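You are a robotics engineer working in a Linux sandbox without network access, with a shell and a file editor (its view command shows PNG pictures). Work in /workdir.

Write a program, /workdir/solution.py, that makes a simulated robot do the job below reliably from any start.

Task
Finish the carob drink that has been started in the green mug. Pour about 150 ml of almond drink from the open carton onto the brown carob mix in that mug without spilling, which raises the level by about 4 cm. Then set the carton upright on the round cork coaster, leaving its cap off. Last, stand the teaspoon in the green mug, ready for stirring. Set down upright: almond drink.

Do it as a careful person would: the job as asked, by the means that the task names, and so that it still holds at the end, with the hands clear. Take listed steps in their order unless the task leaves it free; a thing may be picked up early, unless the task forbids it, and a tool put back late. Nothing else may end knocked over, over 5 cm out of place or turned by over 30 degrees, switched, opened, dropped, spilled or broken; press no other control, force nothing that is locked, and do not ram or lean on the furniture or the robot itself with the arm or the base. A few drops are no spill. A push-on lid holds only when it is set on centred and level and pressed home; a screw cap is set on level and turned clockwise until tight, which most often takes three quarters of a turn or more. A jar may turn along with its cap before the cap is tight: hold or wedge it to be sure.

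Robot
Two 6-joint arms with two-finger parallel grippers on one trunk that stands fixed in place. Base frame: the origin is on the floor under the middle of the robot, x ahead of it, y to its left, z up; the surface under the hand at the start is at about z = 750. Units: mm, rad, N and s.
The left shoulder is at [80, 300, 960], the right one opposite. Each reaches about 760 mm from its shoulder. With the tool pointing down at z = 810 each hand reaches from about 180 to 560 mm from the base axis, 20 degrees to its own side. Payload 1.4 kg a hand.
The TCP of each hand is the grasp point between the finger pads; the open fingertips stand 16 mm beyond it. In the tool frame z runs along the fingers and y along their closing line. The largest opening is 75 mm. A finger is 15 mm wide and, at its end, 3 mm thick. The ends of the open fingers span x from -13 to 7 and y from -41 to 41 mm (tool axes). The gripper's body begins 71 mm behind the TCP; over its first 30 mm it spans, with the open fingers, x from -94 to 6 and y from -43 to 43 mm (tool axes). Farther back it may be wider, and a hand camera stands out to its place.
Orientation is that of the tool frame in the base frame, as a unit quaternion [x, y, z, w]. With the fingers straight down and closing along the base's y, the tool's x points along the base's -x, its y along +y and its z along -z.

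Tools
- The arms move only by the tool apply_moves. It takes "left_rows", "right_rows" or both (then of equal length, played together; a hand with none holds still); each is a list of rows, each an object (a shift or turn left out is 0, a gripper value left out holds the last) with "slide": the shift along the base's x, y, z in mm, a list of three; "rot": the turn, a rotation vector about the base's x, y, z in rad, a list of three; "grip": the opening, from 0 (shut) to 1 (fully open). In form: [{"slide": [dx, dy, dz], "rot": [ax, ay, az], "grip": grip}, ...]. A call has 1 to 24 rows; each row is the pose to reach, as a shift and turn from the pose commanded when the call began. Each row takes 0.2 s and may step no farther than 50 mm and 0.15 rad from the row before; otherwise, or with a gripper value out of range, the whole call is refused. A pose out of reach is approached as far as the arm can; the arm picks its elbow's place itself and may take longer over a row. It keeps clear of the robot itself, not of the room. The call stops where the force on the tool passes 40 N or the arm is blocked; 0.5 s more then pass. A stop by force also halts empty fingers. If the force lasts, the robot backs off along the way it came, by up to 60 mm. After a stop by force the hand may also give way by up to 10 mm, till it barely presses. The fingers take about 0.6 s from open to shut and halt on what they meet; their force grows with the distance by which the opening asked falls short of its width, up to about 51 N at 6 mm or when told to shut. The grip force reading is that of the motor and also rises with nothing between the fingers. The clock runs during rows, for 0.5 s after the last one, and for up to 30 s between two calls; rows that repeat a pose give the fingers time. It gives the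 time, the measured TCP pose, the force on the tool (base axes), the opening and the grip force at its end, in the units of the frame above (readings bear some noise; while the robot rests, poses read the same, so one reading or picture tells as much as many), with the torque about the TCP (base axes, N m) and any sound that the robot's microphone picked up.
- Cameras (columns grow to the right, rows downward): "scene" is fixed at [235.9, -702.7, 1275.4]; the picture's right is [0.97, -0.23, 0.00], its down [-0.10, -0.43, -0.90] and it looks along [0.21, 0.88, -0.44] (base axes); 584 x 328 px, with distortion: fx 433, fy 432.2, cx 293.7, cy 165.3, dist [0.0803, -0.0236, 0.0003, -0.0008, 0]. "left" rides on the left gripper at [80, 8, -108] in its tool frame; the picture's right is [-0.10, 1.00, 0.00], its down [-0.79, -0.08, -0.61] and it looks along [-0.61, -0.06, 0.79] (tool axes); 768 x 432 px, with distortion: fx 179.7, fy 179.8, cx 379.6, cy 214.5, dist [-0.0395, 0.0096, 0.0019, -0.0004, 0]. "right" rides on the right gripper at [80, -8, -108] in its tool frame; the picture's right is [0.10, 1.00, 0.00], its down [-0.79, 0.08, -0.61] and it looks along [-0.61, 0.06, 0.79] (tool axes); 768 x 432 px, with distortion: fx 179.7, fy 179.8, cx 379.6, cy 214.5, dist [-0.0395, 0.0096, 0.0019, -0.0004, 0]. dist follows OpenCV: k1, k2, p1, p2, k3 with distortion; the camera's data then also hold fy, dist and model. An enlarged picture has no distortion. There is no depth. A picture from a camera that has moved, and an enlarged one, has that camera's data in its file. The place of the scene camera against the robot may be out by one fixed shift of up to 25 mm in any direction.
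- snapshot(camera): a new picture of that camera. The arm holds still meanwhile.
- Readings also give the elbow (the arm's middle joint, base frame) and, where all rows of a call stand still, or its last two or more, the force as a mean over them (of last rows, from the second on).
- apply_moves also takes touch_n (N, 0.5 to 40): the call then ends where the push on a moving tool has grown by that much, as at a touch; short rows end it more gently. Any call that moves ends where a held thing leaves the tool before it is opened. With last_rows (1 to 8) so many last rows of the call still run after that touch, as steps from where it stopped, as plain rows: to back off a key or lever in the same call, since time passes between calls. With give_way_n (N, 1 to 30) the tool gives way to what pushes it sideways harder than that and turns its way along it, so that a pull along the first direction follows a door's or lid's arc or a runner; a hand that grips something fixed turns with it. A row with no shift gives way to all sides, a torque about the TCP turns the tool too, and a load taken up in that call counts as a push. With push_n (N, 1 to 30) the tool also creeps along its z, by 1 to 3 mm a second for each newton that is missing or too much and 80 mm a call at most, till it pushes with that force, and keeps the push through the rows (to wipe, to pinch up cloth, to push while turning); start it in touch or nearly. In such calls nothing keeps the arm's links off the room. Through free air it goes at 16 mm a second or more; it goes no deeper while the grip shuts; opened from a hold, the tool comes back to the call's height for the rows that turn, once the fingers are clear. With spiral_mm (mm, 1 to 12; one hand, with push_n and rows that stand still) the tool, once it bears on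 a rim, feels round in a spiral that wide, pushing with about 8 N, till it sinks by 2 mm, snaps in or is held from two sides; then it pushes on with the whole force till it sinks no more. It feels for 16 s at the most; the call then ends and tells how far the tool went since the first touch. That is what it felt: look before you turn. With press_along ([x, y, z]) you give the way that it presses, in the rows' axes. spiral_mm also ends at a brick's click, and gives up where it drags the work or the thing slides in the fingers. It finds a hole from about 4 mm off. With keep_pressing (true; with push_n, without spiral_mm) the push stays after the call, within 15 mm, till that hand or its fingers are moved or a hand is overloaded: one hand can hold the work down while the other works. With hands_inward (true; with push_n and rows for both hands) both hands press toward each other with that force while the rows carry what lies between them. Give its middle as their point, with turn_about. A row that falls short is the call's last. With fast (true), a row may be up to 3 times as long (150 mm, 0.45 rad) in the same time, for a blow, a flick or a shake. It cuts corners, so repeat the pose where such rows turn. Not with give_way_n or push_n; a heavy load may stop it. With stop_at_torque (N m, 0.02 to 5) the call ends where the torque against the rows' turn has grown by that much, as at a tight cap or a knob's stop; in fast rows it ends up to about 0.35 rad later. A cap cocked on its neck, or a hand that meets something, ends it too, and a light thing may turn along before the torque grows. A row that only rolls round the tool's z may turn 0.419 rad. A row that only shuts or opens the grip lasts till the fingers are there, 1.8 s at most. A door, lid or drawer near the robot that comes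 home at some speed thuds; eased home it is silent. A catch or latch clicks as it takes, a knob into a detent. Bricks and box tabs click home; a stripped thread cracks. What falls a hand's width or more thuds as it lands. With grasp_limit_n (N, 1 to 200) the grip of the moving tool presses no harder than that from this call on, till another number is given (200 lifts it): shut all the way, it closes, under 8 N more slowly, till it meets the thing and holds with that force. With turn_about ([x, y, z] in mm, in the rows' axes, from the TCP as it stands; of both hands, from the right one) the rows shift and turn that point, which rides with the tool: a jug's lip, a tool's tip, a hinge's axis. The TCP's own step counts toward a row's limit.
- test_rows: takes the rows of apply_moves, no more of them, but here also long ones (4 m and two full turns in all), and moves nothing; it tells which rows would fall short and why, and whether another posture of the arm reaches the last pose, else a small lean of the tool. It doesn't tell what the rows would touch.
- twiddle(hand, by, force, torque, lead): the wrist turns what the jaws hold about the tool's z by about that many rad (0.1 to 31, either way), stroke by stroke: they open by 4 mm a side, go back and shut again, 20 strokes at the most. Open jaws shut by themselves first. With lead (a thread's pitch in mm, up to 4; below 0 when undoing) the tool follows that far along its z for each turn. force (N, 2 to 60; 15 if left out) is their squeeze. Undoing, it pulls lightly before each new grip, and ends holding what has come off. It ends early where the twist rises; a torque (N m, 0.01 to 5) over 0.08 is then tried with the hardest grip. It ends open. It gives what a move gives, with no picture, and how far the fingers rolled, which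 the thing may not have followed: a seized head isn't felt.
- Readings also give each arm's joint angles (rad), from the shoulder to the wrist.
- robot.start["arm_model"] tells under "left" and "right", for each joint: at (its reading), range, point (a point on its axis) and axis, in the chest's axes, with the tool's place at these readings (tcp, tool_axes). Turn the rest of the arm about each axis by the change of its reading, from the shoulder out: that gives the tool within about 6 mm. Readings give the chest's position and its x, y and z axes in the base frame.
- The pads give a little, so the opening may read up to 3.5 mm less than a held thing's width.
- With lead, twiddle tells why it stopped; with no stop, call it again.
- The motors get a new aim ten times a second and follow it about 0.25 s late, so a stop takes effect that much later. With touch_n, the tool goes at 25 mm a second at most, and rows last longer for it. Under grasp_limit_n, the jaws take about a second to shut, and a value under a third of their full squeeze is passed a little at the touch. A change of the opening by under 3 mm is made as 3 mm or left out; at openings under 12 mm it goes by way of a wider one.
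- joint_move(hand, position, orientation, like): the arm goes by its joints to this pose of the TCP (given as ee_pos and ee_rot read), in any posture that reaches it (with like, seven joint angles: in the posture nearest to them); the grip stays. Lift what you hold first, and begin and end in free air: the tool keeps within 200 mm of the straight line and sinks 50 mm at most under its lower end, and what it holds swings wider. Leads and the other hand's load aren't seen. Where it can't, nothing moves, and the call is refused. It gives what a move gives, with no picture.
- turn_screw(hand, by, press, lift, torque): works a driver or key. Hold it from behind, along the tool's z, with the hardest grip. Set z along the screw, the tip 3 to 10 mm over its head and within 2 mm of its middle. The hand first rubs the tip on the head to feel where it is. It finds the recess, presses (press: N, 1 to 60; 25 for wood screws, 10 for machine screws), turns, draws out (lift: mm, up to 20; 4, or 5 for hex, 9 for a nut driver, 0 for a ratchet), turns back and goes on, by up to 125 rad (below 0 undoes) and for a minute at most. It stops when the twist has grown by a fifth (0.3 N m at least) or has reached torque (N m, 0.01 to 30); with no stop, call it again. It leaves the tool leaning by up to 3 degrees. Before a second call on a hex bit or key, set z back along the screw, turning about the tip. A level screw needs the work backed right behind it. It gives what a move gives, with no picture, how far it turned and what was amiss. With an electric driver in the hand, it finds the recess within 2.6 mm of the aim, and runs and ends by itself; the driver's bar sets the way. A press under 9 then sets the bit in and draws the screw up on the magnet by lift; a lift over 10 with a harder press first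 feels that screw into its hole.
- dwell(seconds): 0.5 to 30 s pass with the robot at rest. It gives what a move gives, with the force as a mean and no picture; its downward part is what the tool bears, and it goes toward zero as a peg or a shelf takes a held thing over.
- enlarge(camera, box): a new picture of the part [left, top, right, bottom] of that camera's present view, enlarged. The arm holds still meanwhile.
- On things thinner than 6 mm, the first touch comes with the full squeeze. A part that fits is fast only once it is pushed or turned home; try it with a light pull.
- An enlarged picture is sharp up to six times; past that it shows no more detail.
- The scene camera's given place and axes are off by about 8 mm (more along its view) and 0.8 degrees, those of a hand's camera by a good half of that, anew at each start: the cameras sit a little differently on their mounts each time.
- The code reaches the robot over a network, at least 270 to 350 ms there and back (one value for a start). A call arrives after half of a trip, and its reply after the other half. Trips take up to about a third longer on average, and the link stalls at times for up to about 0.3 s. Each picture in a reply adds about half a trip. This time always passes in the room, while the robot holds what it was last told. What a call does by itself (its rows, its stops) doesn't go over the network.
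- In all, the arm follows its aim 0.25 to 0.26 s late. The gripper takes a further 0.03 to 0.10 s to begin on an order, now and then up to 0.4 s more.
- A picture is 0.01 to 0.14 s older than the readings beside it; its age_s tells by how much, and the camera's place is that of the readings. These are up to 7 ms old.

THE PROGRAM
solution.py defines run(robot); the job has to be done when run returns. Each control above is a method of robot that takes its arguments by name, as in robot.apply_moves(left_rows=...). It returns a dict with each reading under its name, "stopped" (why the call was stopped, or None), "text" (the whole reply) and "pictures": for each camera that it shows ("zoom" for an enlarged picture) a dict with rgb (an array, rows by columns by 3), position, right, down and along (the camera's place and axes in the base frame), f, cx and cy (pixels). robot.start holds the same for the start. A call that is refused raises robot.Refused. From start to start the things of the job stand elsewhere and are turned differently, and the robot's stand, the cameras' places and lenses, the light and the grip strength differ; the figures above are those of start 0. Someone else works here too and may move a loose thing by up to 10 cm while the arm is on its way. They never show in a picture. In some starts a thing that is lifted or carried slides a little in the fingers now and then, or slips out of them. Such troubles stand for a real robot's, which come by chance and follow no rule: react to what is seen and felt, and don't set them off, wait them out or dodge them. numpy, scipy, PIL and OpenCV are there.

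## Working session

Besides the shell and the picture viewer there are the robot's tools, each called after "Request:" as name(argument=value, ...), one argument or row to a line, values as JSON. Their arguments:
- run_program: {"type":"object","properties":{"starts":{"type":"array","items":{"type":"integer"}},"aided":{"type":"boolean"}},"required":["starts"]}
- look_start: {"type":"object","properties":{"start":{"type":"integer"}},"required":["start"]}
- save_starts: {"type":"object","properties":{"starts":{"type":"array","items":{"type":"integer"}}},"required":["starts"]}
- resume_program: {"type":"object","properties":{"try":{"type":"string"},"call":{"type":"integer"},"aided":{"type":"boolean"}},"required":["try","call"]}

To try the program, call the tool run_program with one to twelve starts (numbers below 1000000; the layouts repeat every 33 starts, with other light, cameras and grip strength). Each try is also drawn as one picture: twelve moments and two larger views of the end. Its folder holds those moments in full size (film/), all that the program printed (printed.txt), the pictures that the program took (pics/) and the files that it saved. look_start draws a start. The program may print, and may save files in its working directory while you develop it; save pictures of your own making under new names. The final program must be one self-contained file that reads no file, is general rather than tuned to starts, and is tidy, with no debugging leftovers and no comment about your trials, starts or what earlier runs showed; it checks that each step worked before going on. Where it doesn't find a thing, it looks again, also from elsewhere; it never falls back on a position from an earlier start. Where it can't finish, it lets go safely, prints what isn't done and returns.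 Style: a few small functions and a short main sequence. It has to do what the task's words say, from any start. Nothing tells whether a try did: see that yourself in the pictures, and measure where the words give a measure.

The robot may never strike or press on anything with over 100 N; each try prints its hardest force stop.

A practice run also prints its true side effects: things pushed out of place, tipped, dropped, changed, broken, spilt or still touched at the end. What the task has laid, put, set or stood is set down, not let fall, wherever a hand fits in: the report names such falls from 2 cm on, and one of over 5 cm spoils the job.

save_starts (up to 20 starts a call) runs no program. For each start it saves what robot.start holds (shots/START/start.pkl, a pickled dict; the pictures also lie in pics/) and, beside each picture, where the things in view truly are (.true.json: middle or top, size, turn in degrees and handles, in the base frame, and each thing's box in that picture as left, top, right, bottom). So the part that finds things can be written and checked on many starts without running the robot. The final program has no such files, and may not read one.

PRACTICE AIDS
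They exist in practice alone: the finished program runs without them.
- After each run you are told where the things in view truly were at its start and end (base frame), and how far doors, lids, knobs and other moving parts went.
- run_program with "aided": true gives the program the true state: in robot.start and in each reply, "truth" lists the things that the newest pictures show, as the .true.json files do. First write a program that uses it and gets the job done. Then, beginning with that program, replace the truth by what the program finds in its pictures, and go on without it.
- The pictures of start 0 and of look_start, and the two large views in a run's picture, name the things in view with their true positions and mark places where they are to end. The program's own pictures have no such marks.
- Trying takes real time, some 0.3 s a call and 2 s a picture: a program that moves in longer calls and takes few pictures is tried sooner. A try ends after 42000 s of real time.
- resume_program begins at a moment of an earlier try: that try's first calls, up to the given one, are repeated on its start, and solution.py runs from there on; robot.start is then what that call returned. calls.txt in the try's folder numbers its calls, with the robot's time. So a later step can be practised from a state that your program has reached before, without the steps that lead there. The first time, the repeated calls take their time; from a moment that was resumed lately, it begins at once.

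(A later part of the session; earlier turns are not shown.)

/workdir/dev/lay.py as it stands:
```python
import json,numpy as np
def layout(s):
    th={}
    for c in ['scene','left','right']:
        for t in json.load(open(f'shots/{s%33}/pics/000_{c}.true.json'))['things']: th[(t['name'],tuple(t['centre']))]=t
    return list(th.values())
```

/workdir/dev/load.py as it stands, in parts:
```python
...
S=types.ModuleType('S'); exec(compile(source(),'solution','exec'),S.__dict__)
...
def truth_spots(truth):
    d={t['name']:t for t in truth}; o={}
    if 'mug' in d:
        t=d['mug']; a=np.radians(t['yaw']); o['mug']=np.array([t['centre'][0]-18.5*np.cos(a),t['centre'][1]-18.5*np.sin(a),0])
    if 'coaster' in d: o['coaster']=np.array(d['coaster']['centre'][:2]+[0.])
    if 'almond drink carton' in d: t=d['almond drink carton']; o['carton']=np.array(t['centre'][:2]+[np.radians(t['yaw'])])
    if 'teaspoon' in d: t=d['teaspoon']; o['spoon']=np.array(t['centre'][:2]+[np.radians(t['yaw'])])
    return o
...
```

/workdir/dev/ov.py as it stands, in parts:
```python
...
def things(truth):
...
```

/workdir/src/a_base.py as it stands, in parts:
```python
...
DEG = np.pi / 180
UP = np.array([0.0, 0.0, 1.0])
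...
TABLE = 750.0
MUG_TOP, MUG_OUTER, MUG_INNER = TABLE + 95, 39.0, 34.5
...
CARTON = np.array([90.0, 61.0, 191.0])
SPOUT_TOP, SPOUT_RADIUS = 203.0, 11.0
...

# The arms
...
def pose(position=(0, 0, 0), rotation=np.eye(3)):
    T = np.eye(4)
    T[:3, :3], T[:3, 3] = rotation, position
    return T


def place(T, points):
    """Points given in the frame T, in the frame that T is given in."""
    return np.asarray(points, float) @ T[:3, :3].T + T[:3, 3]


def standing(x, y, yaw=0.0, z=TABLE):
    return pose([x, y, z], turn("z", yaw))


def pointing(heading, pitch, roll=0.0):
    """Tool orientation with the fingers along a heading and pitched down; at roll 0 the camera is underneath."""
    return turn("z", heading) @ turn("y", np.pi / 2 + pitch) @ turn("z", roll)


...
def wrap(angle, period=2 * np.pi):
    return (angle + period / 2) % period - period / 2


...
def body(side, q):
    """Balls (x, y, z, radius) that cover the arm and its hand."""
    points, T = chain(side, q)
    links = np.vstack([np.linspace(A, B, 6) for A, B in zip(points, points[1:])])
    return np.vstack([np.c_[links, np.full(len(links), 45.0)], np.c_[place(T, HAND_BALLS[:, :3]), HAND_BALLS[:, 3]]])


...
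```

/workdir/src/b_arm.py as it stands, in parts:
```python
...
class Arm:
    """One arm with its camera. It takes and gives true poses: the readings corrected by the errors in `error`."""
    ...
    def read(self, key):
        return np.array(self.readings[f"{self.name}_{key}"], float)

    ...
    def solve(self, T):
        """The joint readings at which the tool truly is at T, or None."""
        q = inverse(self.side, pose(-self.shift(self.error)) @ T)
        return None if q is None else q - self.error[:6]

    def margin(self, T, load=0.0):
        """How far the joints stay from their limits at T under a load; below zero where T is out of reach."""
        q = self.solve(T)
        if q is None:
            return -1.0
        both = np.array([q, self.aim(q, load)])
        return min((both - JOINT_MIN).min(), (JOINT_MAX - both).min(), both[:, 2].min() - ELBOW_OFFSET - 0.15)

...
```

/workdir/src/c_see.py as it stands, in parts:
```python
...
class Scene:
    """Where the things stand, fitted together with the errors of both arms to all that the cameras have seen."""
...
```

View /workdir/dev/m.png

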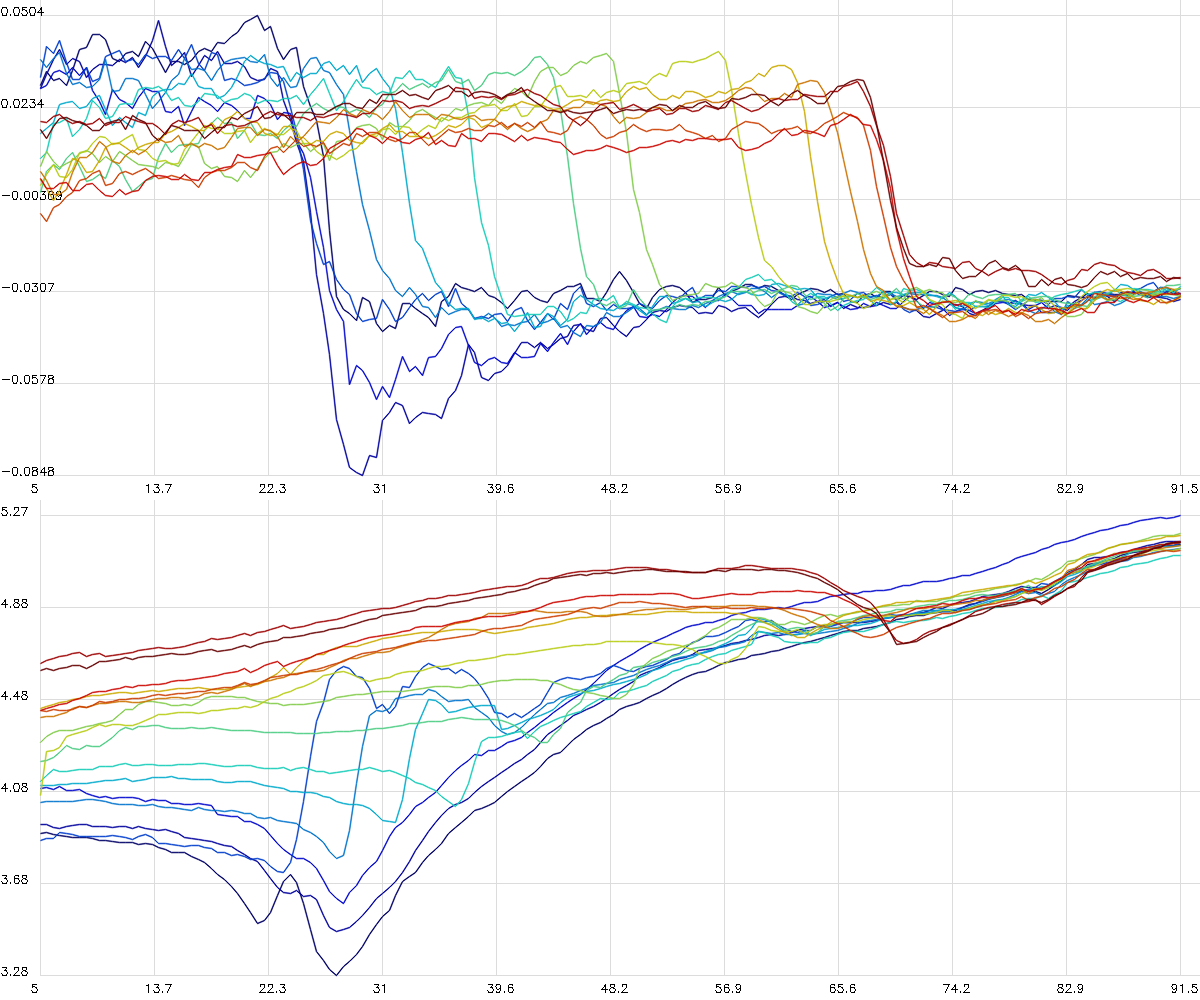

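```bash
cd /workdir; cat > src/d_plan.py <<'E'
# ---------------------------------------------------------------- planning

def lattice(xs, ys, zs):
    return np.array(list(itertools.product(xs, ys, zs)), float)


def above(T, height):
    return pose(height * UP) @ T


def room(balls, scene, ignore=()):
    """The least distance of balls (x, y, z, radius) from the table, the robot's platform and the things."""
    x, y, z, radius = balls.T
    gaps = [z - TABLE + 15]
    for name, reach, top in (("mug", 41, MUG_TOP), ("mug", 78, MUG_TOP - 10), ("carton", 55, TABLE + SPOUT_TOP + 6)):
        spot = scene.spot(name)
        if spot is not None and name not in ignore:
            gaps.append(np.maximum(np.hypot(x - spot[0], y - spot[1]) - reach, z - top))
    gaps.append(np.where(z < 930, np.maximum(x - 150, z - 900), np.inf))
    return (np.min(gaps, axis=0) - radius).min()


def ease(arm, scene, poses, load=0.0, ignore=("carton",)):
    """How comfortably the arm takes all these poses, as a joint margin; below zero if it cannot."""
    worst = 0.3
    for T in poses:
        worst = min(worst, arm.margin(T, load))
        if worst < 0:
            break
        worst = min(worst, room(body(arm.side, arm.solve(T) + arm.error[:6]), scene, ignore) / 150)
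    return worst


def carton_grip(pitch):
    """The TCP in the carton's frame when the fingers hold its broad faces from a narrow side, pitched down."""
    pitches = np.array([18, 30, 45, 60, 90]) * DEG
    depth, drop = np.interp(pitch, pitches, [34, 28, 28, 33, 45]), np.interp(pitch, pitches, [72, 66, 52, 44, 40])
    return pose([depth - CARTON[0] / 2, 0, CARTON[2] - drop], pointing(0, pitch))


def grip_ease(arm, scene, frame, grip):
    """How comfortably the arm comes down over a carton standing at frame, and lifts it."""
    arm.load_point = place(np.linalg.inv(grip), CARTON_MIDDLE)
    return min(ease(arm, scene, [frame @ grip, above(frame @ grip, 40)], HEAVIEST), arm.margin(hover(frame @ grip)))


def hover(T):
    """T raised until the fingertips are clear of a standing carton's top."""
    return above(T, TABLE + CARTON[2] + 28 - T[2, 3])


def pouring_grips(arm, scene, spot):
    """The flat grips, fit for pouring, that the arm can take on a carton at spot: (merit, frame, grip)."""
    for pitch, flip in itertools.product(POUR_PITCHES, (0, np.pi)):
        frame, grip = standing(spot[0], spot[1], spot[2] + flip), carton_grip(pitch)
        comfort = grip_ease(arm, scene, frame, grip)
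        if comfort > 0.05:
            yield min(comfort, 0.15) - 0.5 * (pitch - POUR_PITCHES[0]), frame, grip


def best(options):
    return max(options, key=lambda option: option[0], default=None)


E
python3 - <<'E'
s=open('/workdir/src/a_base.py').read()
s=s.replace("SPOUT_TOP, SPOUT_RADIUS = 203.0, 11.0\n","SPOUT_TOP, SPOUT_RADIUS = 203.0, 11.0\nCARTON_MIDDLE = np.array([0.0, 0.0, 80.0])\nHEAVIEST = 10.5  # N, a full carton\nPOUR_PITCHES = np.array([18, 22, 26, 30]) * DEG\n")
open('/workdir/src/a_base.py','w').write(s)
E
cat >> dev/load.py <<'E'
def world(s):
    st=pickle.load(open(f'/workdir/shots/{s%33}/start.pkl','rb')); rb=types.SimpleNamespace(start=st,Refused=Exception); L,R=S.Arm(rb,'left'),S.Arm(rb,'right')
    sc=S.Scene([L,R]); o=truth_spots(layout(s)); sc.stands=[(n,o[n]) for n in('mug','coaster','carton')]
    return L,R,sc,o
E
cat > dev/t.py <<'E'
from load import *
globals().update({k:v for k,v in S.__dict__.items() if k[0]!='_'})
for s in range(33):
    L,R,sc,o=world(s); x,y,a=o['carton']; rel=np.degrees(wrap(a-np.arctan2(y-300,x-60),np.pi))
    e=[max(grip_ease(L,sc,standing(x,y,a+f),carton_grip(p*DEG)) for f in(0,np.pi)) for p in(18,22,26,30,35,40,50,60,75,90)]
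    pl=[max(grip_ease(L,sc,standing(*o['coaster'][:2],b*DEG,756),carton_grip(p*DEG)) for b in range(-90,90,10)) for p in(18,30)]
    mis=[max(grip_ease(L,sc,standing(x,y,a+f+g*d*DEG),carton_grip(p*DEG)) for f in(0,np.pi) for g in(1,-1) for p in(18,26,35,45,60)) for d in(6,12,18,24)] if max(e)<0.1 else []
    inp=[max(grip_ease(L,sc,standing(x,y,b*DEG),carton_grip(p*DEG)) for b in range(-180,180,10)) for p in(18,22,26,30)] if max(e[:4])<0.07 else []
    f=lambda v:' '.join('  .' if k<0 else '%3d'%(k*100) for k in v)
    print(f'{s:2d} r={np.hypot(x-60,y-300):.0f} rel={rel:4.0f} |',f(e),'| place',f(pl),'| turned',f(inp),'| mis',f(mis))
E
python3 dev/t.py
```

```text
 0 r=301 rel= -56 |  12  20  27  30  30  30  30  30  30  24 | place  30  30 | turned  | mis 
 1 r=398 rel=  77 |   .   .   5   9  14  17  20  21  18  15 | place  19  22 | turned  | mis 
 2 r=418 rel=  -3 |  25  30  30  30  30  30  30  30  30   . | place  30  30 | turned  | mis 
 3 r=348 rel= -85 |   .   .   .   .   .   1  11  17  21  22 | place  30  30 | turned  30  30  30  30 | mis 
 4 r=423 rel= -53 |  27  30  30  30  30  30  30  30  25   . | place  21  30 | turned  | mis 
 5 r=335 rel= -31 |  20  25  30  30  30  30  30  30  30  18 | place  26  30 | turned  | mis 
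 6 r=390 rel=   1 |  20  28  30  30  30  30  30  30  30   3 | place  30  30 | turned  | mis 
 7 r=374 rel=  70 |  13  19  18  16  15  24  30  30  25  20 | place  30  30 | turned  | mis 
 8 r=356 rel= -28 |  25  29  30  30  30  30  30  30  30  14 | place  30  30 | turned  | mis 
 9 r=312 rel= -32 |  14  19  24  30  30  30  30  30  30  21 | place  20  24 | turned  | mis 
10 r=414 rel= -33 |  30  30  30  30  30  30  30  30  30   . | place  30  25 | turned  | mis 
11 r=501 rel=  89 |   .   .   .   .   .   .   .   .   .   . | place  19  22 | turned  30  30  30  30 | mis   .   .   8  30
12 r=525 rel=  35 |  26  26  25  25  24  24  30  30   .   . | place  30  30 | turned  | mis 
13 r=420 rel=  75 |   0   7  11  14  17  19  20  19  13  10 | place  30  30 | turned  | mis 
14 r=320 rel= -33 |  17  22  27  30  30  30  30  30  30  20 | place  30  30 | turned  | mis 
15 r=380 rel= -32 |  30  30  30  30  30  30  30  30  30   8 | place  30  30 | turned  | mis 
16 r=322 rel= -11 |   0   5  11  17  21  24  28  30  30  19 | place  30  30 | turned  | mis 
17 r=369 rel=  -4 |  16  20  25  30  30  30  30  30  30   9 | place  30  30 | turned  | mis 
18 r=338 rel=  59 |  12  20  27  30  30  30  30  30  30  20 | place  30  30 | turned  | mis 
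19 r=351 rel=  36 |  30  30  30  30  30  30  30  30  30  15 | place  30  30 | turned  | mis 
20 r=398 rel= -75 |   1   8  13  16  20  22  24  24  19  15 | place  30  30 | turned  | mis 
21 r=402 rel= -17 |  30  30  30  30  30  30  30  30  30   . | place  30  30 | turned  | mis 
22 r=359 rel= -14 |  16  20  25  30  30  30  30  30  30  12 | place  30  30 | turned  | mis 
23 r=357 rel=  38 |  30  30  30  30  30  30  30  30  30  14 | place  30  30 | turned  | mis 
24 r=419 rel=  82 |   .   .   .   .   .   0   7  10  10   9 | place  19  22 | turned  30  30  30  30 | mis 
25 r=431 rel= -17 |  30  30  30  30  30  30  30  30  30   . | place  22  22 | turned  | mis 
26 r=376 rel= -84 |   .   .   .   .   .   0   9  14  18  18 | place  30  30 | turned  30  30  30  30 | mis 
27 r=432 rel=   6 |  27  30  30  30  30  30  30  30  30   . | place  30  30 | turned  | mis 
28 r=492 rel= -15 |  15  16  17  18  21  24  28  29   3   . | place  30  30 | turned  | mis 
29 r=333 rel= -89 |   .   .   .   .   .   .   5  13  21  23 | place  30  30 | turned  30  30  30  30 | mis 
30 r=332 rel= -58 |  12  20  28  30  30  30  30  30  30  20 | place  30  30 | turned  | mis 
31 r=357 rel=  55 |  12   9   7   5  14  24  30  30  30  16 | place  19  23 | turned  | mis 
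32 r=587 rel= -81 |   .   .   .   .   .   .   .   .   .   . | place  30  29 | turned  30  30  30  30 | mis   .   .  20  30
```

```bash
cd /workdir; ls; ls src dev runs; wc -l src/*.py dev/*.py; cat dev/mk.sh
```

```text
__pycache__
dev
pics
runs
shots
solution.py
src
start0
dev:
D.pkl
e1.py
e2.py
e3.py
errfit.py
feas.py
harness.py
kin.py
lay.py
load.py
m.png
m0.png
m1.png
m2.png
mk.sh
mont.py
ov.py
show.py
stiff.py
stiff2.py
summ.py
survey.py
t.py
t2.py
t3.py
truecam.py
x1.py
x2.py
x3.py
x4.py
xlib.py

runs:
003_start0
004_start29
005_start14
005_start21
005_start3
005_start8
006_start33
006_start34
006_start35
006_start36
007_start27
008_start27
009_start27
010_start27
011_start27

src:
a_base.py
b_arm.py
c_see.py
d_plan.py
  148 src/a_base.py
  110 src/b_arm.py
  245 src/c_see.py
   64 src/d_plan.py
   36 dev/e1.py
   34 dev/e2.py
   25 dev/e3.py
   37 dev/errfit.py
   27 dev/feas.py
   30 dev/harness.py
   86 dev/kin.py
    6 dev/lay.py
   48 dev/load.py
   14 dev/mont.py
   36 dev/ov.py
    6 dev/show.py
   19 dev/stiff.py
   16 dev/stiff2.py
   12 dev/summ.py
   24 dev/survey.py
   10 dev/t.py
   15 dev/t2.py
   27 dev/t3.py
   78 dev/truecam.py
   37 dev/x1.py
   17 dev/x2.py
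   21 dev/x3.py
   11 dev/x4.py
   44 dev/xlib.py
 1283 total
#!/bin/bash
cd /workdir; cat src/[a-y]_*.py dev/harness.py "$@" > solution.py; python3 -m py_compile solution.py && echo built
```

```bash
cd /workdir; cat src/a_base.py src/b_arm.py
```

```text
"""Pours almond drink into the green mug, sets the carton on the coaster and stands the teaspoon in the mug.

Poses are 4x4 matrices in the base frame, lengths are in mm and angles in rad.
"""
import itertools

import cv2
import numpy as np
from scipy.ndimage import map_coordinates
from scipy.optimize import least_squares
from scipy.spatial.transform import Rotation

DEG = np.pi / 180
UP = np.array([0.0, 0.0, 1.0])

# Sizes of the things
TABLE = 750.0
MUG_TOP, MUG_OUTER, MUG_INNER = TABLE + 95, 39.0, 34.5
COASTER_TOP, COASTER_RADIUS = TABLE + 6, 50.0
CARTON = np.array([90.0, 61.0, 191.0])
SPOUT_TOP, SPOUT_RADIUS = 203.0, 11.0
CARTON_MIDDLE = np.array([0.0, 0.0, 80.0])
HEAVIEST = 10.5  # N, a full carton
POUR_PITCHES = np.array([18, 22, 26, 30]) * DEG

# The arms
SIDE = {"left": 1, "right": -1}
UPPER_ARM, FOREARM, ELBOW_OFFSET, WRIST_LINK = 264.0, 252.2, 0.2402, 74.0
WRIST_TO_TCP = np.array([44.0, 0.0, 166.3])
JOINT_MIN = np.array([-2.5, -1.536, 0.035, -1.536, -1.536, -2.059])
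JOINT_MAX = np.array([2.5, 2.059, 3.054, 1.536, 1.536, 2.059])
SOFTNESS = 1e-3 / np.array([80, 90, 65, 11, 10, 10])  # rad for each N mm
FINGERTIPS = np.array([[7.0, -39.5, 16.0], [7.0, 39.5, 16.0]])
OPENING = 75.0
HAND_BALLS = np.array([[-44, 0, -135, 35], [-44, 0, -100, 38], [30, 0, -108, 15], [55, 4, -108, 12], [80, 8, -108, 20]]
                      + [[x, y, z, r] for y in (-36, 36) for x, z, r in
                         ((-72, -68, 28), (-44, -62, 28), (-14, -62, 28), (-20, -25, 20), (-3, 5, 12))], float)
# Spread of what the readings leave out: joint offsets, shift of the arm, shift and turn of the camera on its mount
ERROR_SPREAD = np.r_[np.array([0.9, 0.9, 0.9, 3, 3, 3]) * DEG, [2.5] * 3, [3.0] * 3, [0.35 * DEG] * 3]


class Trouble(Exception):
    """A step cannot be finished."""


# ---------------------------------------------------------------- geometry

def turn(axis, angle):
    """Rotation matrix about x, y or z."""
    i = "xyz".index(axis)
    j, k = (i + 1) % 3, (i + 2) % 3
    R = np.eye(3)
    R[j, j] = R[k, k] = np.cos(angle)
    R[k, j] = np.sin(angle)
    R[j, k] = -R[k, j]
    return R


def pose(position=(0, 0, 0), rotation=np.eye(3)):
    T = np.eye(4)
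    T[:3, :3], T[:3, 3] = rotation, position
    return T


def place(T, points):
    """Points given in the frame T, in the frame that T is given in."""
    return np.asarray(points, float) @ T[:3, :3].T + T[:3, 3]


def standing(x, y, yaw=0.0, z=TABLE):
    return pose([x, y, z], turn("z", yaw))


def pointing(heading, pitch, roll=0.0):
    """Tool orientation with the fingers along a heading and pitched down; at roll 0 the camera is underneath."""
    return turn("z", heading) @ turn("y", np.pi / 2 + pitch) @ turn("z", roll)


def rotvec(R):
    return Rotation.from_matrix(R).as_rotvec()


def matrix(vector):
    return Rotation.from_rotvec(vector).as_matrix()


def unit(vectors):
    return vectors / np.linalg.norm(vectors, axis=-1, keepdims=True)


def ring(angles):
    return np.stack([np.cos(angles), np.sin(angles), np.zeros_like(angles)], axis=-1)


def wrap(angle, period=2 * np.pi):
    return (angle + period / 2) % period - period / 2


def between(A, B, step=40.0, angle=0.12):
    """Poses on the straight way from A to B, without A."""
    shift, spin = B[:3, 3] - A[:3, 3], rotvec(B[:3, :3] @ A[:3, :3].T)
    n = int(max(np.linalg.norm(shift) / step, np.linalg.norm(spin) / angle)) + 1
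    return [pose(A[:3, 3] + shift * i / n, matrix(spin * i / n) @ A[:3, :3]) for i in range(1, n + 1)]


def chain(side, q):
    """Shoulder, elbow and the two wrist points at the joint angles q, and the TCP's pose."""
    yaw = turn("z", q[0])
    wrist = yaw @ turn("y", q[1] + q[2] + q[3])
    links = [[60, 300 * side, 960] + 20 * yaw[:, 0], UPPER_ARM * yaw @ turn("y", q[1])[:, 2],
             FOREARM * yaw @ turn("y", q[1] + q[2] - ELBOW_OFFSET)[:, 2], WRIST_LINK * wrist[:, 2]]
    points, R = np.cumsum(links, axis=0), wrist @ turn("x", q[4]) @ turn("z", q[5])
    return points, pose(points[3] + R @ WRIST_TO_TCP, R)


def forward(side, q):
    return chain(side, q)[1]


def body(side, q):
    """Balls (x, y, z, radius) that cover the arm and its hand."""
    points, T = chain(side, q)
    links = np.vstack([np.linspace(A, B, 6) for A, B in zip(points, points[1:])])
    return np.vstack([np.c_[links, np.full(len(links), 45.0)], np.c_[place(T, HAND_BALLS[:, :3]), HAND_BALLS[:, 3]]])


def gap(balls, others):
    """The least distance between two sets of balls."""
    return (np.linalg.norm(balls[:, None, :3] - others[:, :3], axis=2) - balls[:, 3:] - others[:, 3]).min()


def inverse(side, T):
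    """Joint angles for a TCP pose, or None if it is too far away."""
    x, y, z = T[:3, 3] - T[:3, :3] @ WRIST_TO_TCP - [60, 300 * side, 960]
    yaw = np.arctan2(y, x)
    M = turn("z", -yaw) @ T[:3, :3]
    pitch = np.arctan2(M[0, 2], M[2, 2]) % (2 * np.pi)
    out, up = np.hypot(x, y) - 20 - WRIST_LINK * np.sin(pitch), z - WRIST_LINK * np.cos(pitch)
    cosine = (out ** 2 + up ** 2 - UPPER_ARM ** 2 - FOREARM ** 2) / (2 * UPPER_ARM * FOREARM)
    if abs(cosine) > 1:
        return None
    bend = np.arccos(cosine)
    shoulder = np.arctan2(out, up) - np.arctan2(FOREARM * np.sin(bend), UPPER_ARM + FOREARM * cosine)
    elbow = bend + ELBOW_OFFSET
    swing, roll = -np.arcsin(np.clip(M[1, 2], -1, 1)), np.arctan2(M[1, 0], M[1, 1])
    return np.array([yaw, shoulder, elbow, pitch - shoulder - elbow, swing, roll])


# ---------------------------------------------------------------- arms

class Arm:
    """One arm with its camera. It takes and gives true poses: the readings corrected by the errors in `error`."""

    def __init__(self, robot, name):
        self.robot, self.name, self.side = robot, name, SIDE[name]
        self.readings = dict(robot.start)
        self.error = np.zeros(len(ERROR_SPREAD))
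        self.home = self.joints()
        self.mount = np.linalg.inv(self.read_pose()) @ picture_pose(robot.start["pictures"][name])
        self.lens = robot.start["pictures"][name]
        self.white = None
        self.tips = None
        self.load, self.load_point = 0.0, np.zeros(3)

    def read(self, key):
        return np.array(self.readings[f"{self.name}_{key}"], float)

    def read_pose(self):
        return pose(self.read("ee_pos"), Rotation.from_quat(self.read("ee_rot")).as_matrix())

    def joints(self):
        j, mirror = self.read("joint angles"), -self.side
        return np.array([mirror * j[0], j[1], j[3], j[4], mirror * (j[5] - np.pi / 2), mirror * j[6]])

    def shift(self, error):
        """Shift of the whole arm; the joint offsets are taken to leave the TCP in place at the home posture."""
        return error[6:9] + forward(self.side, self.home)[:3, 3] - forward(self.side, self.home + error[:6])[:3, 3]

    def pose(self, q=None, error=None):
        error = self.error if error is None else error
        return pose(self.shift(error)) @ forward(self.side, (self.joints() if q is None else q) + error[:6])

    def true_mount(self, error=None):
        error = self.error if error is None else error
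        return self.mount @ pose(error[9:12], matrix(error[12:15]))

    def solve(self, T):
        """The joint readings at which the tool truly is at T, or None."""
        q = inverse(self.side, pose(-self.shift(self.error)) @ T)
        return None if q is None else q - self.error[:6]

    def margin(self, T, load=0.0):
        """How far the joints stay from their limits at T under a load; below zero where T is out of reach."""
        q = self.solve(T)
        if q is None:
            return -1.0
        both = np.array([q, self.aim(q, load)])
        return min((both - JOINT_MIN).min(), (JOINT_MAX - both).min(), both[:, 2].min() - ELBOW_OFFSET - 0.15)

    def send(self, rows, **options):
        reply = self.robot.apply_moves(**{f"{self.name}_rows": rows}, **options)
        self.readings.update(reply)
        if "now the measured one" in (reply["stopped"] or ""):
            self.load = 0.0
        return reply["stopped"]

    def aim(self, q, load):
        """The posture to ask for so that the soft joints come to rest at q under a load (N)."""
        if not load:
            return q
        heights = [place(forward(self.side, q + nudge), self.load_point)[2] for nudge in np.eye(7, 6) * 1e-4]
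        return q + load * SOFTNESS * (np.array(heights[:6]) - heights[6]) / 1e-4

    def play(self, postures, load=None, **options):
        """Runs through joint postures, a row for each, going over to a new load; returns why it stopped, or None."""
        origin = forward(self.side, self.aim(self.joints(), self.load))
        loads = np.linspace(self.load, self.load if load is None else load, len(postures) + 1)[1:]
        aims = [forward(self.side, self.aim(q, weight)) for q, weight in zip(postures, loads)]
        self.load = loads[-1]
        for first in range(0, len(aims), 24):
            rows = [{"slide": (T[:3, 3] - origin[:3, 3]).tolist(), "rot": rotvec(T[:3, :3] @ origin[:3, :3].T).tolist()}
                    for T in aims[first:first + 24]]
            stopped, origin = self.send(rows, **options), aims[first:first + 24][-1]
            if stopped:
                return stopped
        return None

    def move(self, *path, step=35.0, angle=0.11, **options):
        """Moves in straight lines through the poses of a path; returns why it was stopped, or None."""
        path = (self.pose(),) + path
        postures = [self.solve(T) for A, B in zip(path, path[1:]) for T in between(A, B, step, angle)]
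        if any(q is None for q in postures):
            raise Trouble(f"a pose is out of the {self.name} arm's reach")
        return self.play(postures, **options)

    def swing(self, q, pace=1.0):
        """Moves by the joints to a posture."""
        way = np.linspace(self.joints(), q, 21)
        poses = [forward(self.side, p) for p in way]
        rows = max(len(between(A, B, 2.0 * pace, 0.006 * pace)) for A, B in zip(poses, poses[1:]))
        return self.play(np.linspace(way[0], q, rows + 1)[1:])

    def grip(self, width, **options):
        """Opens or shuts the fingers; returns the opening reached."""
        self.send([{"grip": float(np.clip(width / OPENING, 0, 1))}], **options)
        return float(self.read("grip_width"))

    def look(self, points=None, box=None):
        """An enlarged picture of the part of the camera's view that holds these points."""
        size = np.array(self.lens["rgb"].shape[1::-1])
        if box is None:
            pixels = project(self.pose() @ self.true_mount(), self.lens, points)
            low, high = np.clip(pixels.min(0) - 10, 0, size - 40), np.clip(pixels.max(0) + 10, 40, size)
            box = [*low, *high]
        reply = self.robot.enlarge(camera=self.name, box=[int(edge) for edge in box])
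        return View(self, reply["pictures"]["zoom"])
```

```bash
cd /workdir; cat src/c_see.py src/d_plan.py
```

```text
# ---------------------------------------------------------------- seeing

def picture_pose(picture):
    axes = np.c_[picture["right"], picture["down"], picture["along"]]
    return pose(picture["position"], Rotation.from_matrix(axes).as_matrix())


def project(camera, lens, points):
    """Pixels of points as a pinhole camera sees them; those behind it land far outside the picture."""
    local = (np.asarray(points, float) - camera[:3, 3]) @ camera[:3, :3]
    return local[..., :2] / np.maximum(local[..., 2:], 1.0) * lens["f"] + [lens["cx"], lens["cy"]]


def ramp(values, low, high):
    return np.clip((values - low) / (high - low), 0, 1).astype(np.float32)


class View:
    """A picture of a hand camera, split into the colour channels by which the things are told apart."""

    def __init__(self, arm, picture):
        self.arm, self.lens, self.q = arm, picture, arm.joints()
        logs = np.log(cv2.GaussianBlur(picture["rgb"].astype(np.float32), (0, 0), 0.7) + 6)
        light = logs.mean(2)
        if arm.white is None:
            grey = (light > np.percentile(light, 45)) & (np.ptp(logs, axis=2) < 0.4)
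            arm.white = np.median((logs - light[..., None])[grey], axis=0)
        red, green, blue = np.moveaxis(logs - arm.white, 2, 0)
        warm, greenness = red - blue, green - np.maximum(red, blue)
        yellowish = ramp(green - blue - 0.8 * (red - green), -0.1, 0.02) * ramp(greenness, 0.1, 0.03)
        cork = ramp(cv2.dilate(cv2.blur(warm, (5, 5)), np.ones((7, 7))), 0.5, 0.62)
        self.channels = {"light": light, "warm": warm, "pink": red + blue - 2 * green, "green": ramp(greenness, 0, 0.3),
                         "cork": ramp(warm, 0.1, 0.6) * yellowish,
                         "beige": ramp(warm, 0.03, 0.3) * yellowish * (1 - cork)}

    def camera(self, error=None):
        return self.arm.pose(self.q, error) @ self.arm.true_mount(error)

    def pixels(self, points):
        return project(self.camera(), self.lens, points)

    def sample(self, channel, pixels):
        """Values of a channel at pixels, NaN outside the picture."""
        return map_coordinates(self.channels[channel], [pixels[..., 1], pixels[..., 0]], order=1, cval=np.nan)

    def from_above(self, channel, z, centre, reach, cell):
        """A channel laid out on the level plane at height z, round a centre; also the steps of that grid."""
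        steps = np.arange(-(reach // cell), reach // cell + 1) * cell
        x, y = np.meshgrid(centre[0] + steps, centre[1] + steps, indexing="ij")
        return self.sample(channel, self.pixels(np.dstack([x, y, np.full(x.shape, z)]))), steps


def mug_shape(u, v):
    """The opening from above, with the green wall showing on the +u side. Gives masks: colour, no colour."""
    r = np.hypot(u, v)
    return (r > 40) & (r < 52) & (u > 22), (r < 33) | ((r > 44) & (r < 54) & (u < 0))


def coaster_shape(u, v):
    r = np.hypot(u, v)
    return r < 46, (r > 55) & (r < 66)


def carton_shape(u, v):
    outside = np.maximum(abs(u) - CARTON[0] / 2, abs(v) - CARTON[1] / 2)
    return (outside < -2) & (np.hypot(u, v) > 20), ((outside > 3) & (outside < 13)) | (np.hypot(u, v) < 10)


def match(layout, steps, shape, angles, size=75):
    """Where a shape fits best into a layout from above: score, offset from the centre and angle."""
    cell = steps[1] - steps[0]
    span = np.arange(-(size // cell), size // cell + 1) * cell
    x, y = np.meshgrid(span, span, indexing="ij")
    layout, best = np.nan_to_num(layout).astype(np.float32), (-np.inf, None, None)
    for angle in angles:
        on, off = shape(x * np.cos(angle) + y * np.sin(angle), y * np.cos(angle) - x * np.sin(angle))
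        score = cv2.filter2D(layout, -1, (on / on.sum() - off / off.sum()).astype(np.float32),
                             borderType=cv2.BORDER_CONSTANT)
        peak = np.unravel_index(score.argmax(), score.shape)
        best = max(best, (score[peak], steps[list(peak)], angle), key=lambda found: found[0])
    return best


def mug_outline(eye):
    """Edges seen from `eye`, in the thing's own frame: points, their way along the edge and way into the colour."""
    out, towards = ring(np.arange(0, 360, 7.5) * DEG), unit(eye * [1, 1, 0])
    near, heights = out[out @ towards > 0.4], np.linspace(10, 85, 9)
    edges = [(near * 37.9 + 95 * UP, np.cross(UP, near), near), (near * 36.1 + 2 * UP, np.cross(UP, near), -near)]
    cosine = (36.0 + 0.035 * eye[2]) / np.hypot(eye[0], eye[1])
    for side in (-1, 1) if cosine < 0.6 else ():
        normal = turn("z", side * np.arccos(cosine)) @ towards
        edges.append((np.outer(36.0 + 0.035 * heights, normal) + np.outer(heights, UP), UP, -normal))
    return edges


def coaster_outline(eye):
    out = ring(np.arange(0, 360, 9) * DEG)
    heights = np.where(out @ eye > COASTER_RADIUS, 2.5, 5.6)
    return [(out * 48.4 + np.outer(heights, UP), np.cross(UP, out), -out)]


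def carton_outline(eye):
    edges, spread = [], np.linspace(-0.85, 0.85, 12)
    for normal in ring(np.arange(4) * np.pi / 2):
        along = np.cross(UP, normal)
        edge = normal * [45.3, 29.0, 0] + np.outer(spread, along * CARTON / 2)
        facing, narrow = (eye - edge[0]) @ normal > 0, abs(normal[0]) > 0.5
        if not (facing and narrow):
            edges.append((edge + CARTON[2] * UP, along, -normal))
        if (eye - edge[0]) @ normal > 40 and not narrow:
            edges.append((edge + UP, along, UP))
    return edges


# For each thing: colour channel, height of its top, shape from above, angles to try and outline
THINGS = {
    "mug": ("green", MUG_TOP, mug_shape, np.arange(0, 360, 20) * DEG, mug_outline),
    "coaster": ("cork", COASTER_TOP, coaster_shape, [0.0], coaster_outline),
    "carton": ("beige", TABLE + CARTON[2], carton_shape, np.arange(0, 180, 7.5) * DEG, carton_outline),
}
# How firmly a fit holds x, y and yaw to their first guess; round things have no yaw to fit
HOLD = {"mug": [0.02, 0.02, 1000], "coaster": [0.02, 0.02, 1000], "carton": [0.02, 0.02, 1]}


def trace(view, name, spot, reach):
    """Finds the edges of a thing that stands near spot (x, y, yaw): rows of own point, pixel and edge normal."""
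    channel, outline, T = THINGS[name][0], THINGS[name][4], standing(*spot)
    edges = outline(place(np.linalg.inv(T), view.camera()[:3, 3]))
    points, along, inward = (np.vstack([np.broadcast_to(edge[i], edge[0].shape) for edge in edges]) for i in range(3))
    pixels = view.pixels(place(T, points))
    normals = unit(view.pixels(place(T, points + along)) - pixels)[:, ::-1] * [-1, 1]
    normals *= np.sign(np.sum((view.pixels(place(T, points + inward)) - pixels) * normals, axis=1))[:, None]
    grain = max(view.lens["f"] / 300, 1.0)
    offsets = np.arange(-reach - 1.5, reach + 1.6, 0.25) * grain
    profiles = view.sample(channel, pixels[:, None] + normals[:, None] * offsets[:, None])
    rises = np.nan_to_num(profiles[:, 12:] - profiles[:, :-12])
    peaks, index = rises.argmax(1), np.arange(rises.shape[1])
    good = ~np.isnan(profiles).any(1) & (rises.max(1) > 0.35) & (peaks > 1) & (peaks < index[-2])
    weights = np.clip(rises - 0.6 * rises.max(1, keepdims=True), 0, None) * (abs(index - peaks[:, None]) < 8) + 1e-9
    found = pixels + normals * (weights @ offsets[6:-6] / weights.sum(1))[:, None]
    return np.c_[points, found, normals][good], len(points)


def misfit(camera, lens, edges, spot):
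    """How far the traced edges lie from those of a thing at spot, in units of the tracing noise."""
    gaps = project(camera, lens, place(standing(*spot), edges[:, :3])) - edges[:, 3:5]
    return np.sum(gaps * edges[:, 5:7], axis=1) / max(lens["f"] / 300, 1.0)


def spot_thing(view, name, centre=(500, 100), reach=450):
    """Looks for a thing in one view; gives its spot (x, y, yaw) and traced edges, or None."""
    channel, top, shape, angles, _ = THINGS[name]
    score, offset, angle = match(*view.from_above(channel, top, centre, reach, 3), shape, angles)
    if score < 0.4:
        return None
    spot = np.r_[centre + offset, angle if name == "carton" else 0.0]
    for width in (8, 5, 4):
        edges, tried = trace(view, name, spot, width)
        if len(edges) < 0.4 * tried:
            return None
        camera, start = view.camera(), spot
        spot = least_squares(lambda s: np.r_[misfit(camera, view.lens, edges, s), (s - start) * HOLD[name]],
                             start, loss="soft_l1", x_scale=[1, 1, 0.02]).x
    return spot, edges


def find_fingertips(views):
    """Pixels of the open fingertips, from pictures of them against different backgrounds; None if unclear."""
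    light = np.max([view.channels["light"] - np.percentile(view.channels["light"], 80) for view in views], axis=0)
    dark = cv2.morphologyEx((light < -0.5).astype(np.uint8), cv2.MORPH_OPEN, np.ones((3, 3), np.uint8))
    count, labels, stats, _ = cv2.connectedComponentsWithStats(dark)
    rooted = [i for i in range(1, count) if i in labels[-1] and stats[i, cv2.CC_STAT_HEIGHT] > 60]
    tips = []
    for i in rooted:
        top = stats[i, cv2.CC_STAT_TOP]
        tips.append([np.nonzero(labels[top:top + 4] == i)[1].mean(), top])
    expected = project(views[0].arm.mount, views[0].lens, FINGERTIPS)
    if len(tips) != 2 or abs(np.array(sorted(tips)) - expected).max() > 75:
        return None
    return views[0].lens, np.array(sorted(tips))


class Scene:
    """Where the things stand, fitted together with the errors of both arms to all that the cameras have seen."""

    def __init__(self, arms):
        self.arms, self.views = arms, []
        self.stands = []      # (name, spot) for each place where a thing has stood
        self.sightings = []   # (view, index into stands, edges)

    def stand(self, name):
        return max((i for i, (other, _) in enumerate(self.stands) if other == name), default=None)

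    def spot(self, name):
        return None if self.stand(name) is None else self.stands[self.stand(name)][1]

    def note(self, view, name, slack):
        """Records a thing if the view shows it; farther than slack from its last spot, it counts as moved."""
        found, known = spot_thing(view, name), self.spot(name)
        if found is None:
            return False
        spot, edges = found
        if known is not None and np.linalg.norm((spot - known)[:2]) < slack and abs(
                wrap(spot[2] - known[2], np.pi)) < slack / 100:
            edges[:, :2] *= np.sign(np.cos(spot[2] - known[2]))
        else:
            self.stands.append((name, spot))
        self.sightings.append((view, self.stand(name), edges))
        return True

    def adjust(self, tolerance=1.0):
        """Fits the arms' errors and the spots to the traced edges."""
        size, first = len(ERROR_SPREAD), np.array([spot for _, spot in self.stands])
        hold = np.array([HOLD[name] for name, _ in self.stands])
        views = list({id(view): view for view, _, _ in self.sightings}.values())

        def unpack(x):
            return dict(zip(self.arms, x[:2 * size].reshape(2, -1) * ERROR_SPREAD)), x[2 * size:].reshape(-1, 3)

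        def residuals(x):
            errors, spots = unpack(x)
            cameras = {id(view): view.camera(errors[view.arm]) for view in views}
            gaps = np.concatenate([misfit(cameras[id(view)], view.lens, edges, spots[i])
                                   for view, i, edges in self.sightings]) / tolerance
            tips = [(project(arm.true_mount(errors[arm]), arm.tips[0], FINGERTIPS) - arm.tips[1]).ravel() / 2
                    for arm in self.arms if arm.tips]
            return np.concatenate([0.6 * gaps / (1 + gaps ** 2) ** 0.25, x[:2 * size], ((spots - first) * hold).ravel(),
                                   *tips])

        start = np.r_[np.concatenate([arm.error / ERROR_SPREAD for arm in self.arms]), first.ravel()]
        errors, spots = unpack(least_squares(residuals, start, x_scale="jac", ftol=1e-5, max_nfev=40).x)
        for arm in self.arms:
            arm.error = errors[arm]
        self.stands = [(name, spot) for (name, _), spot in zip(self.stands, spots)]

    def calibrate(self, views):
        """Works out arms and things from scratch, looking through the views anew as the fit gets better."""
        for slack, tolerance in ((120, 3.0), (15, 1.0), (8, 1.0)):
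            self.stands, self.sightings = [], []
            for view, name in itertools.product(views, THINGS):
                self.note(view, name, slack)
            if self.sightings:
                self.adjust(tolerance)


# ---------------------------------------------------------------- planning

def lattice(xs, ys, zs):
    return np.array(list(itertools.product(xs, ys, zs)), float)


def above(T, height):
    return pose(height * UP) @ T


def room(balls, scene, ignore=()):
    """The least distance of balls (x, y, z, radius) from the table, the robot's platform and the things."""
    x, y, z, radius = balls.T
    gaps = [z - TABLE + 15]
    for name, reach, top in (("mug", 41, MUG_TOP), ("mug", 78, MUG_TOP - 10), ("carton", 55, TABLE + SPOUT_TOP + 6)):
        spot = scene.spot(name)
        if spot is not None and name not in ignore:
            gaps.append(np.maximum(np.hypot(x - spot[0], y - spot[1]) - reach, z - top))
    gaps.append(np.where(z < 930, np.maximum(x - 150, z - 900), np.inf))
    return (np.min(gaps, axis=0) - radius).min()


def ease(arm, scene, poses, load=0.0, ignore=("carton",)):
    """How comfortably the arm takes all these poses, as a joint margin; below zero if it cannot."""
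    worst = 0.3
    for T in poses:
        worst = min(worst, arm.margin(T, load))
        if worst < 0:
            break
        worst = min(worst, room(body(arm.side, arm.solve(T) + arm.error[:6]), scene, ignore) / 150)
    return worst


def carton_grip(pitch):
    """The TCP in the carton's frame when the fingers hold its broad faces from a narrow side, pitched down."""
    pitches = np.array([18, 30, 45, 60, 90]) * DEG
    depth, drop = np.interp(pitch, pitches, [34, 28, 28, 33, 45]), np.interp(pitch, pitches, [72, 66, 52, 44, 40])
    return pose([depth - CARTON[0] / 2, 0, CARTON[2] - drop], pointing(0, pitch))


def grip_ease(arm, scene, frame, grip):
    """How comfortably the arm comes down over a carton standing at frame, and lifts it."""
    arm.load_point = place(np.linalg.inv(grip), CARTON_MIDDLE)
    return min(ease(arm, scene, [frame @ grip, above(frame @ grip, 40)], HEAVIEST), arm.margin(hover(frame @ grip)))


def hover(T):
    """T raised until the fingertips are clear of a standing carton's top."""
    return above(T, TABLE + CARTON[2] + 28 - T[2, 3])


def pouring_grips(arm, scene, spot):
    """The flat grips, fit for pouring, that the arm can take on a carton at spot: (merit, frame, grip)."""
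    for pitch, flip in itertools.product(POUR_PITCHES, (0, np.pi)):
        frame, grip = standing(spot[0], spot[1], spot[2] + flip), carton_grip(pitch)
        comfort = grip_ease(arm, scene, frame, grip)
        if comfort > 0.05:
            yield min(comfort, 0.15) - 0.5 * (pitch - POUR_PITCHES[0]), frame, grip


def best(options):
    return max(options, key=lambda option: option[0], default=None)
```

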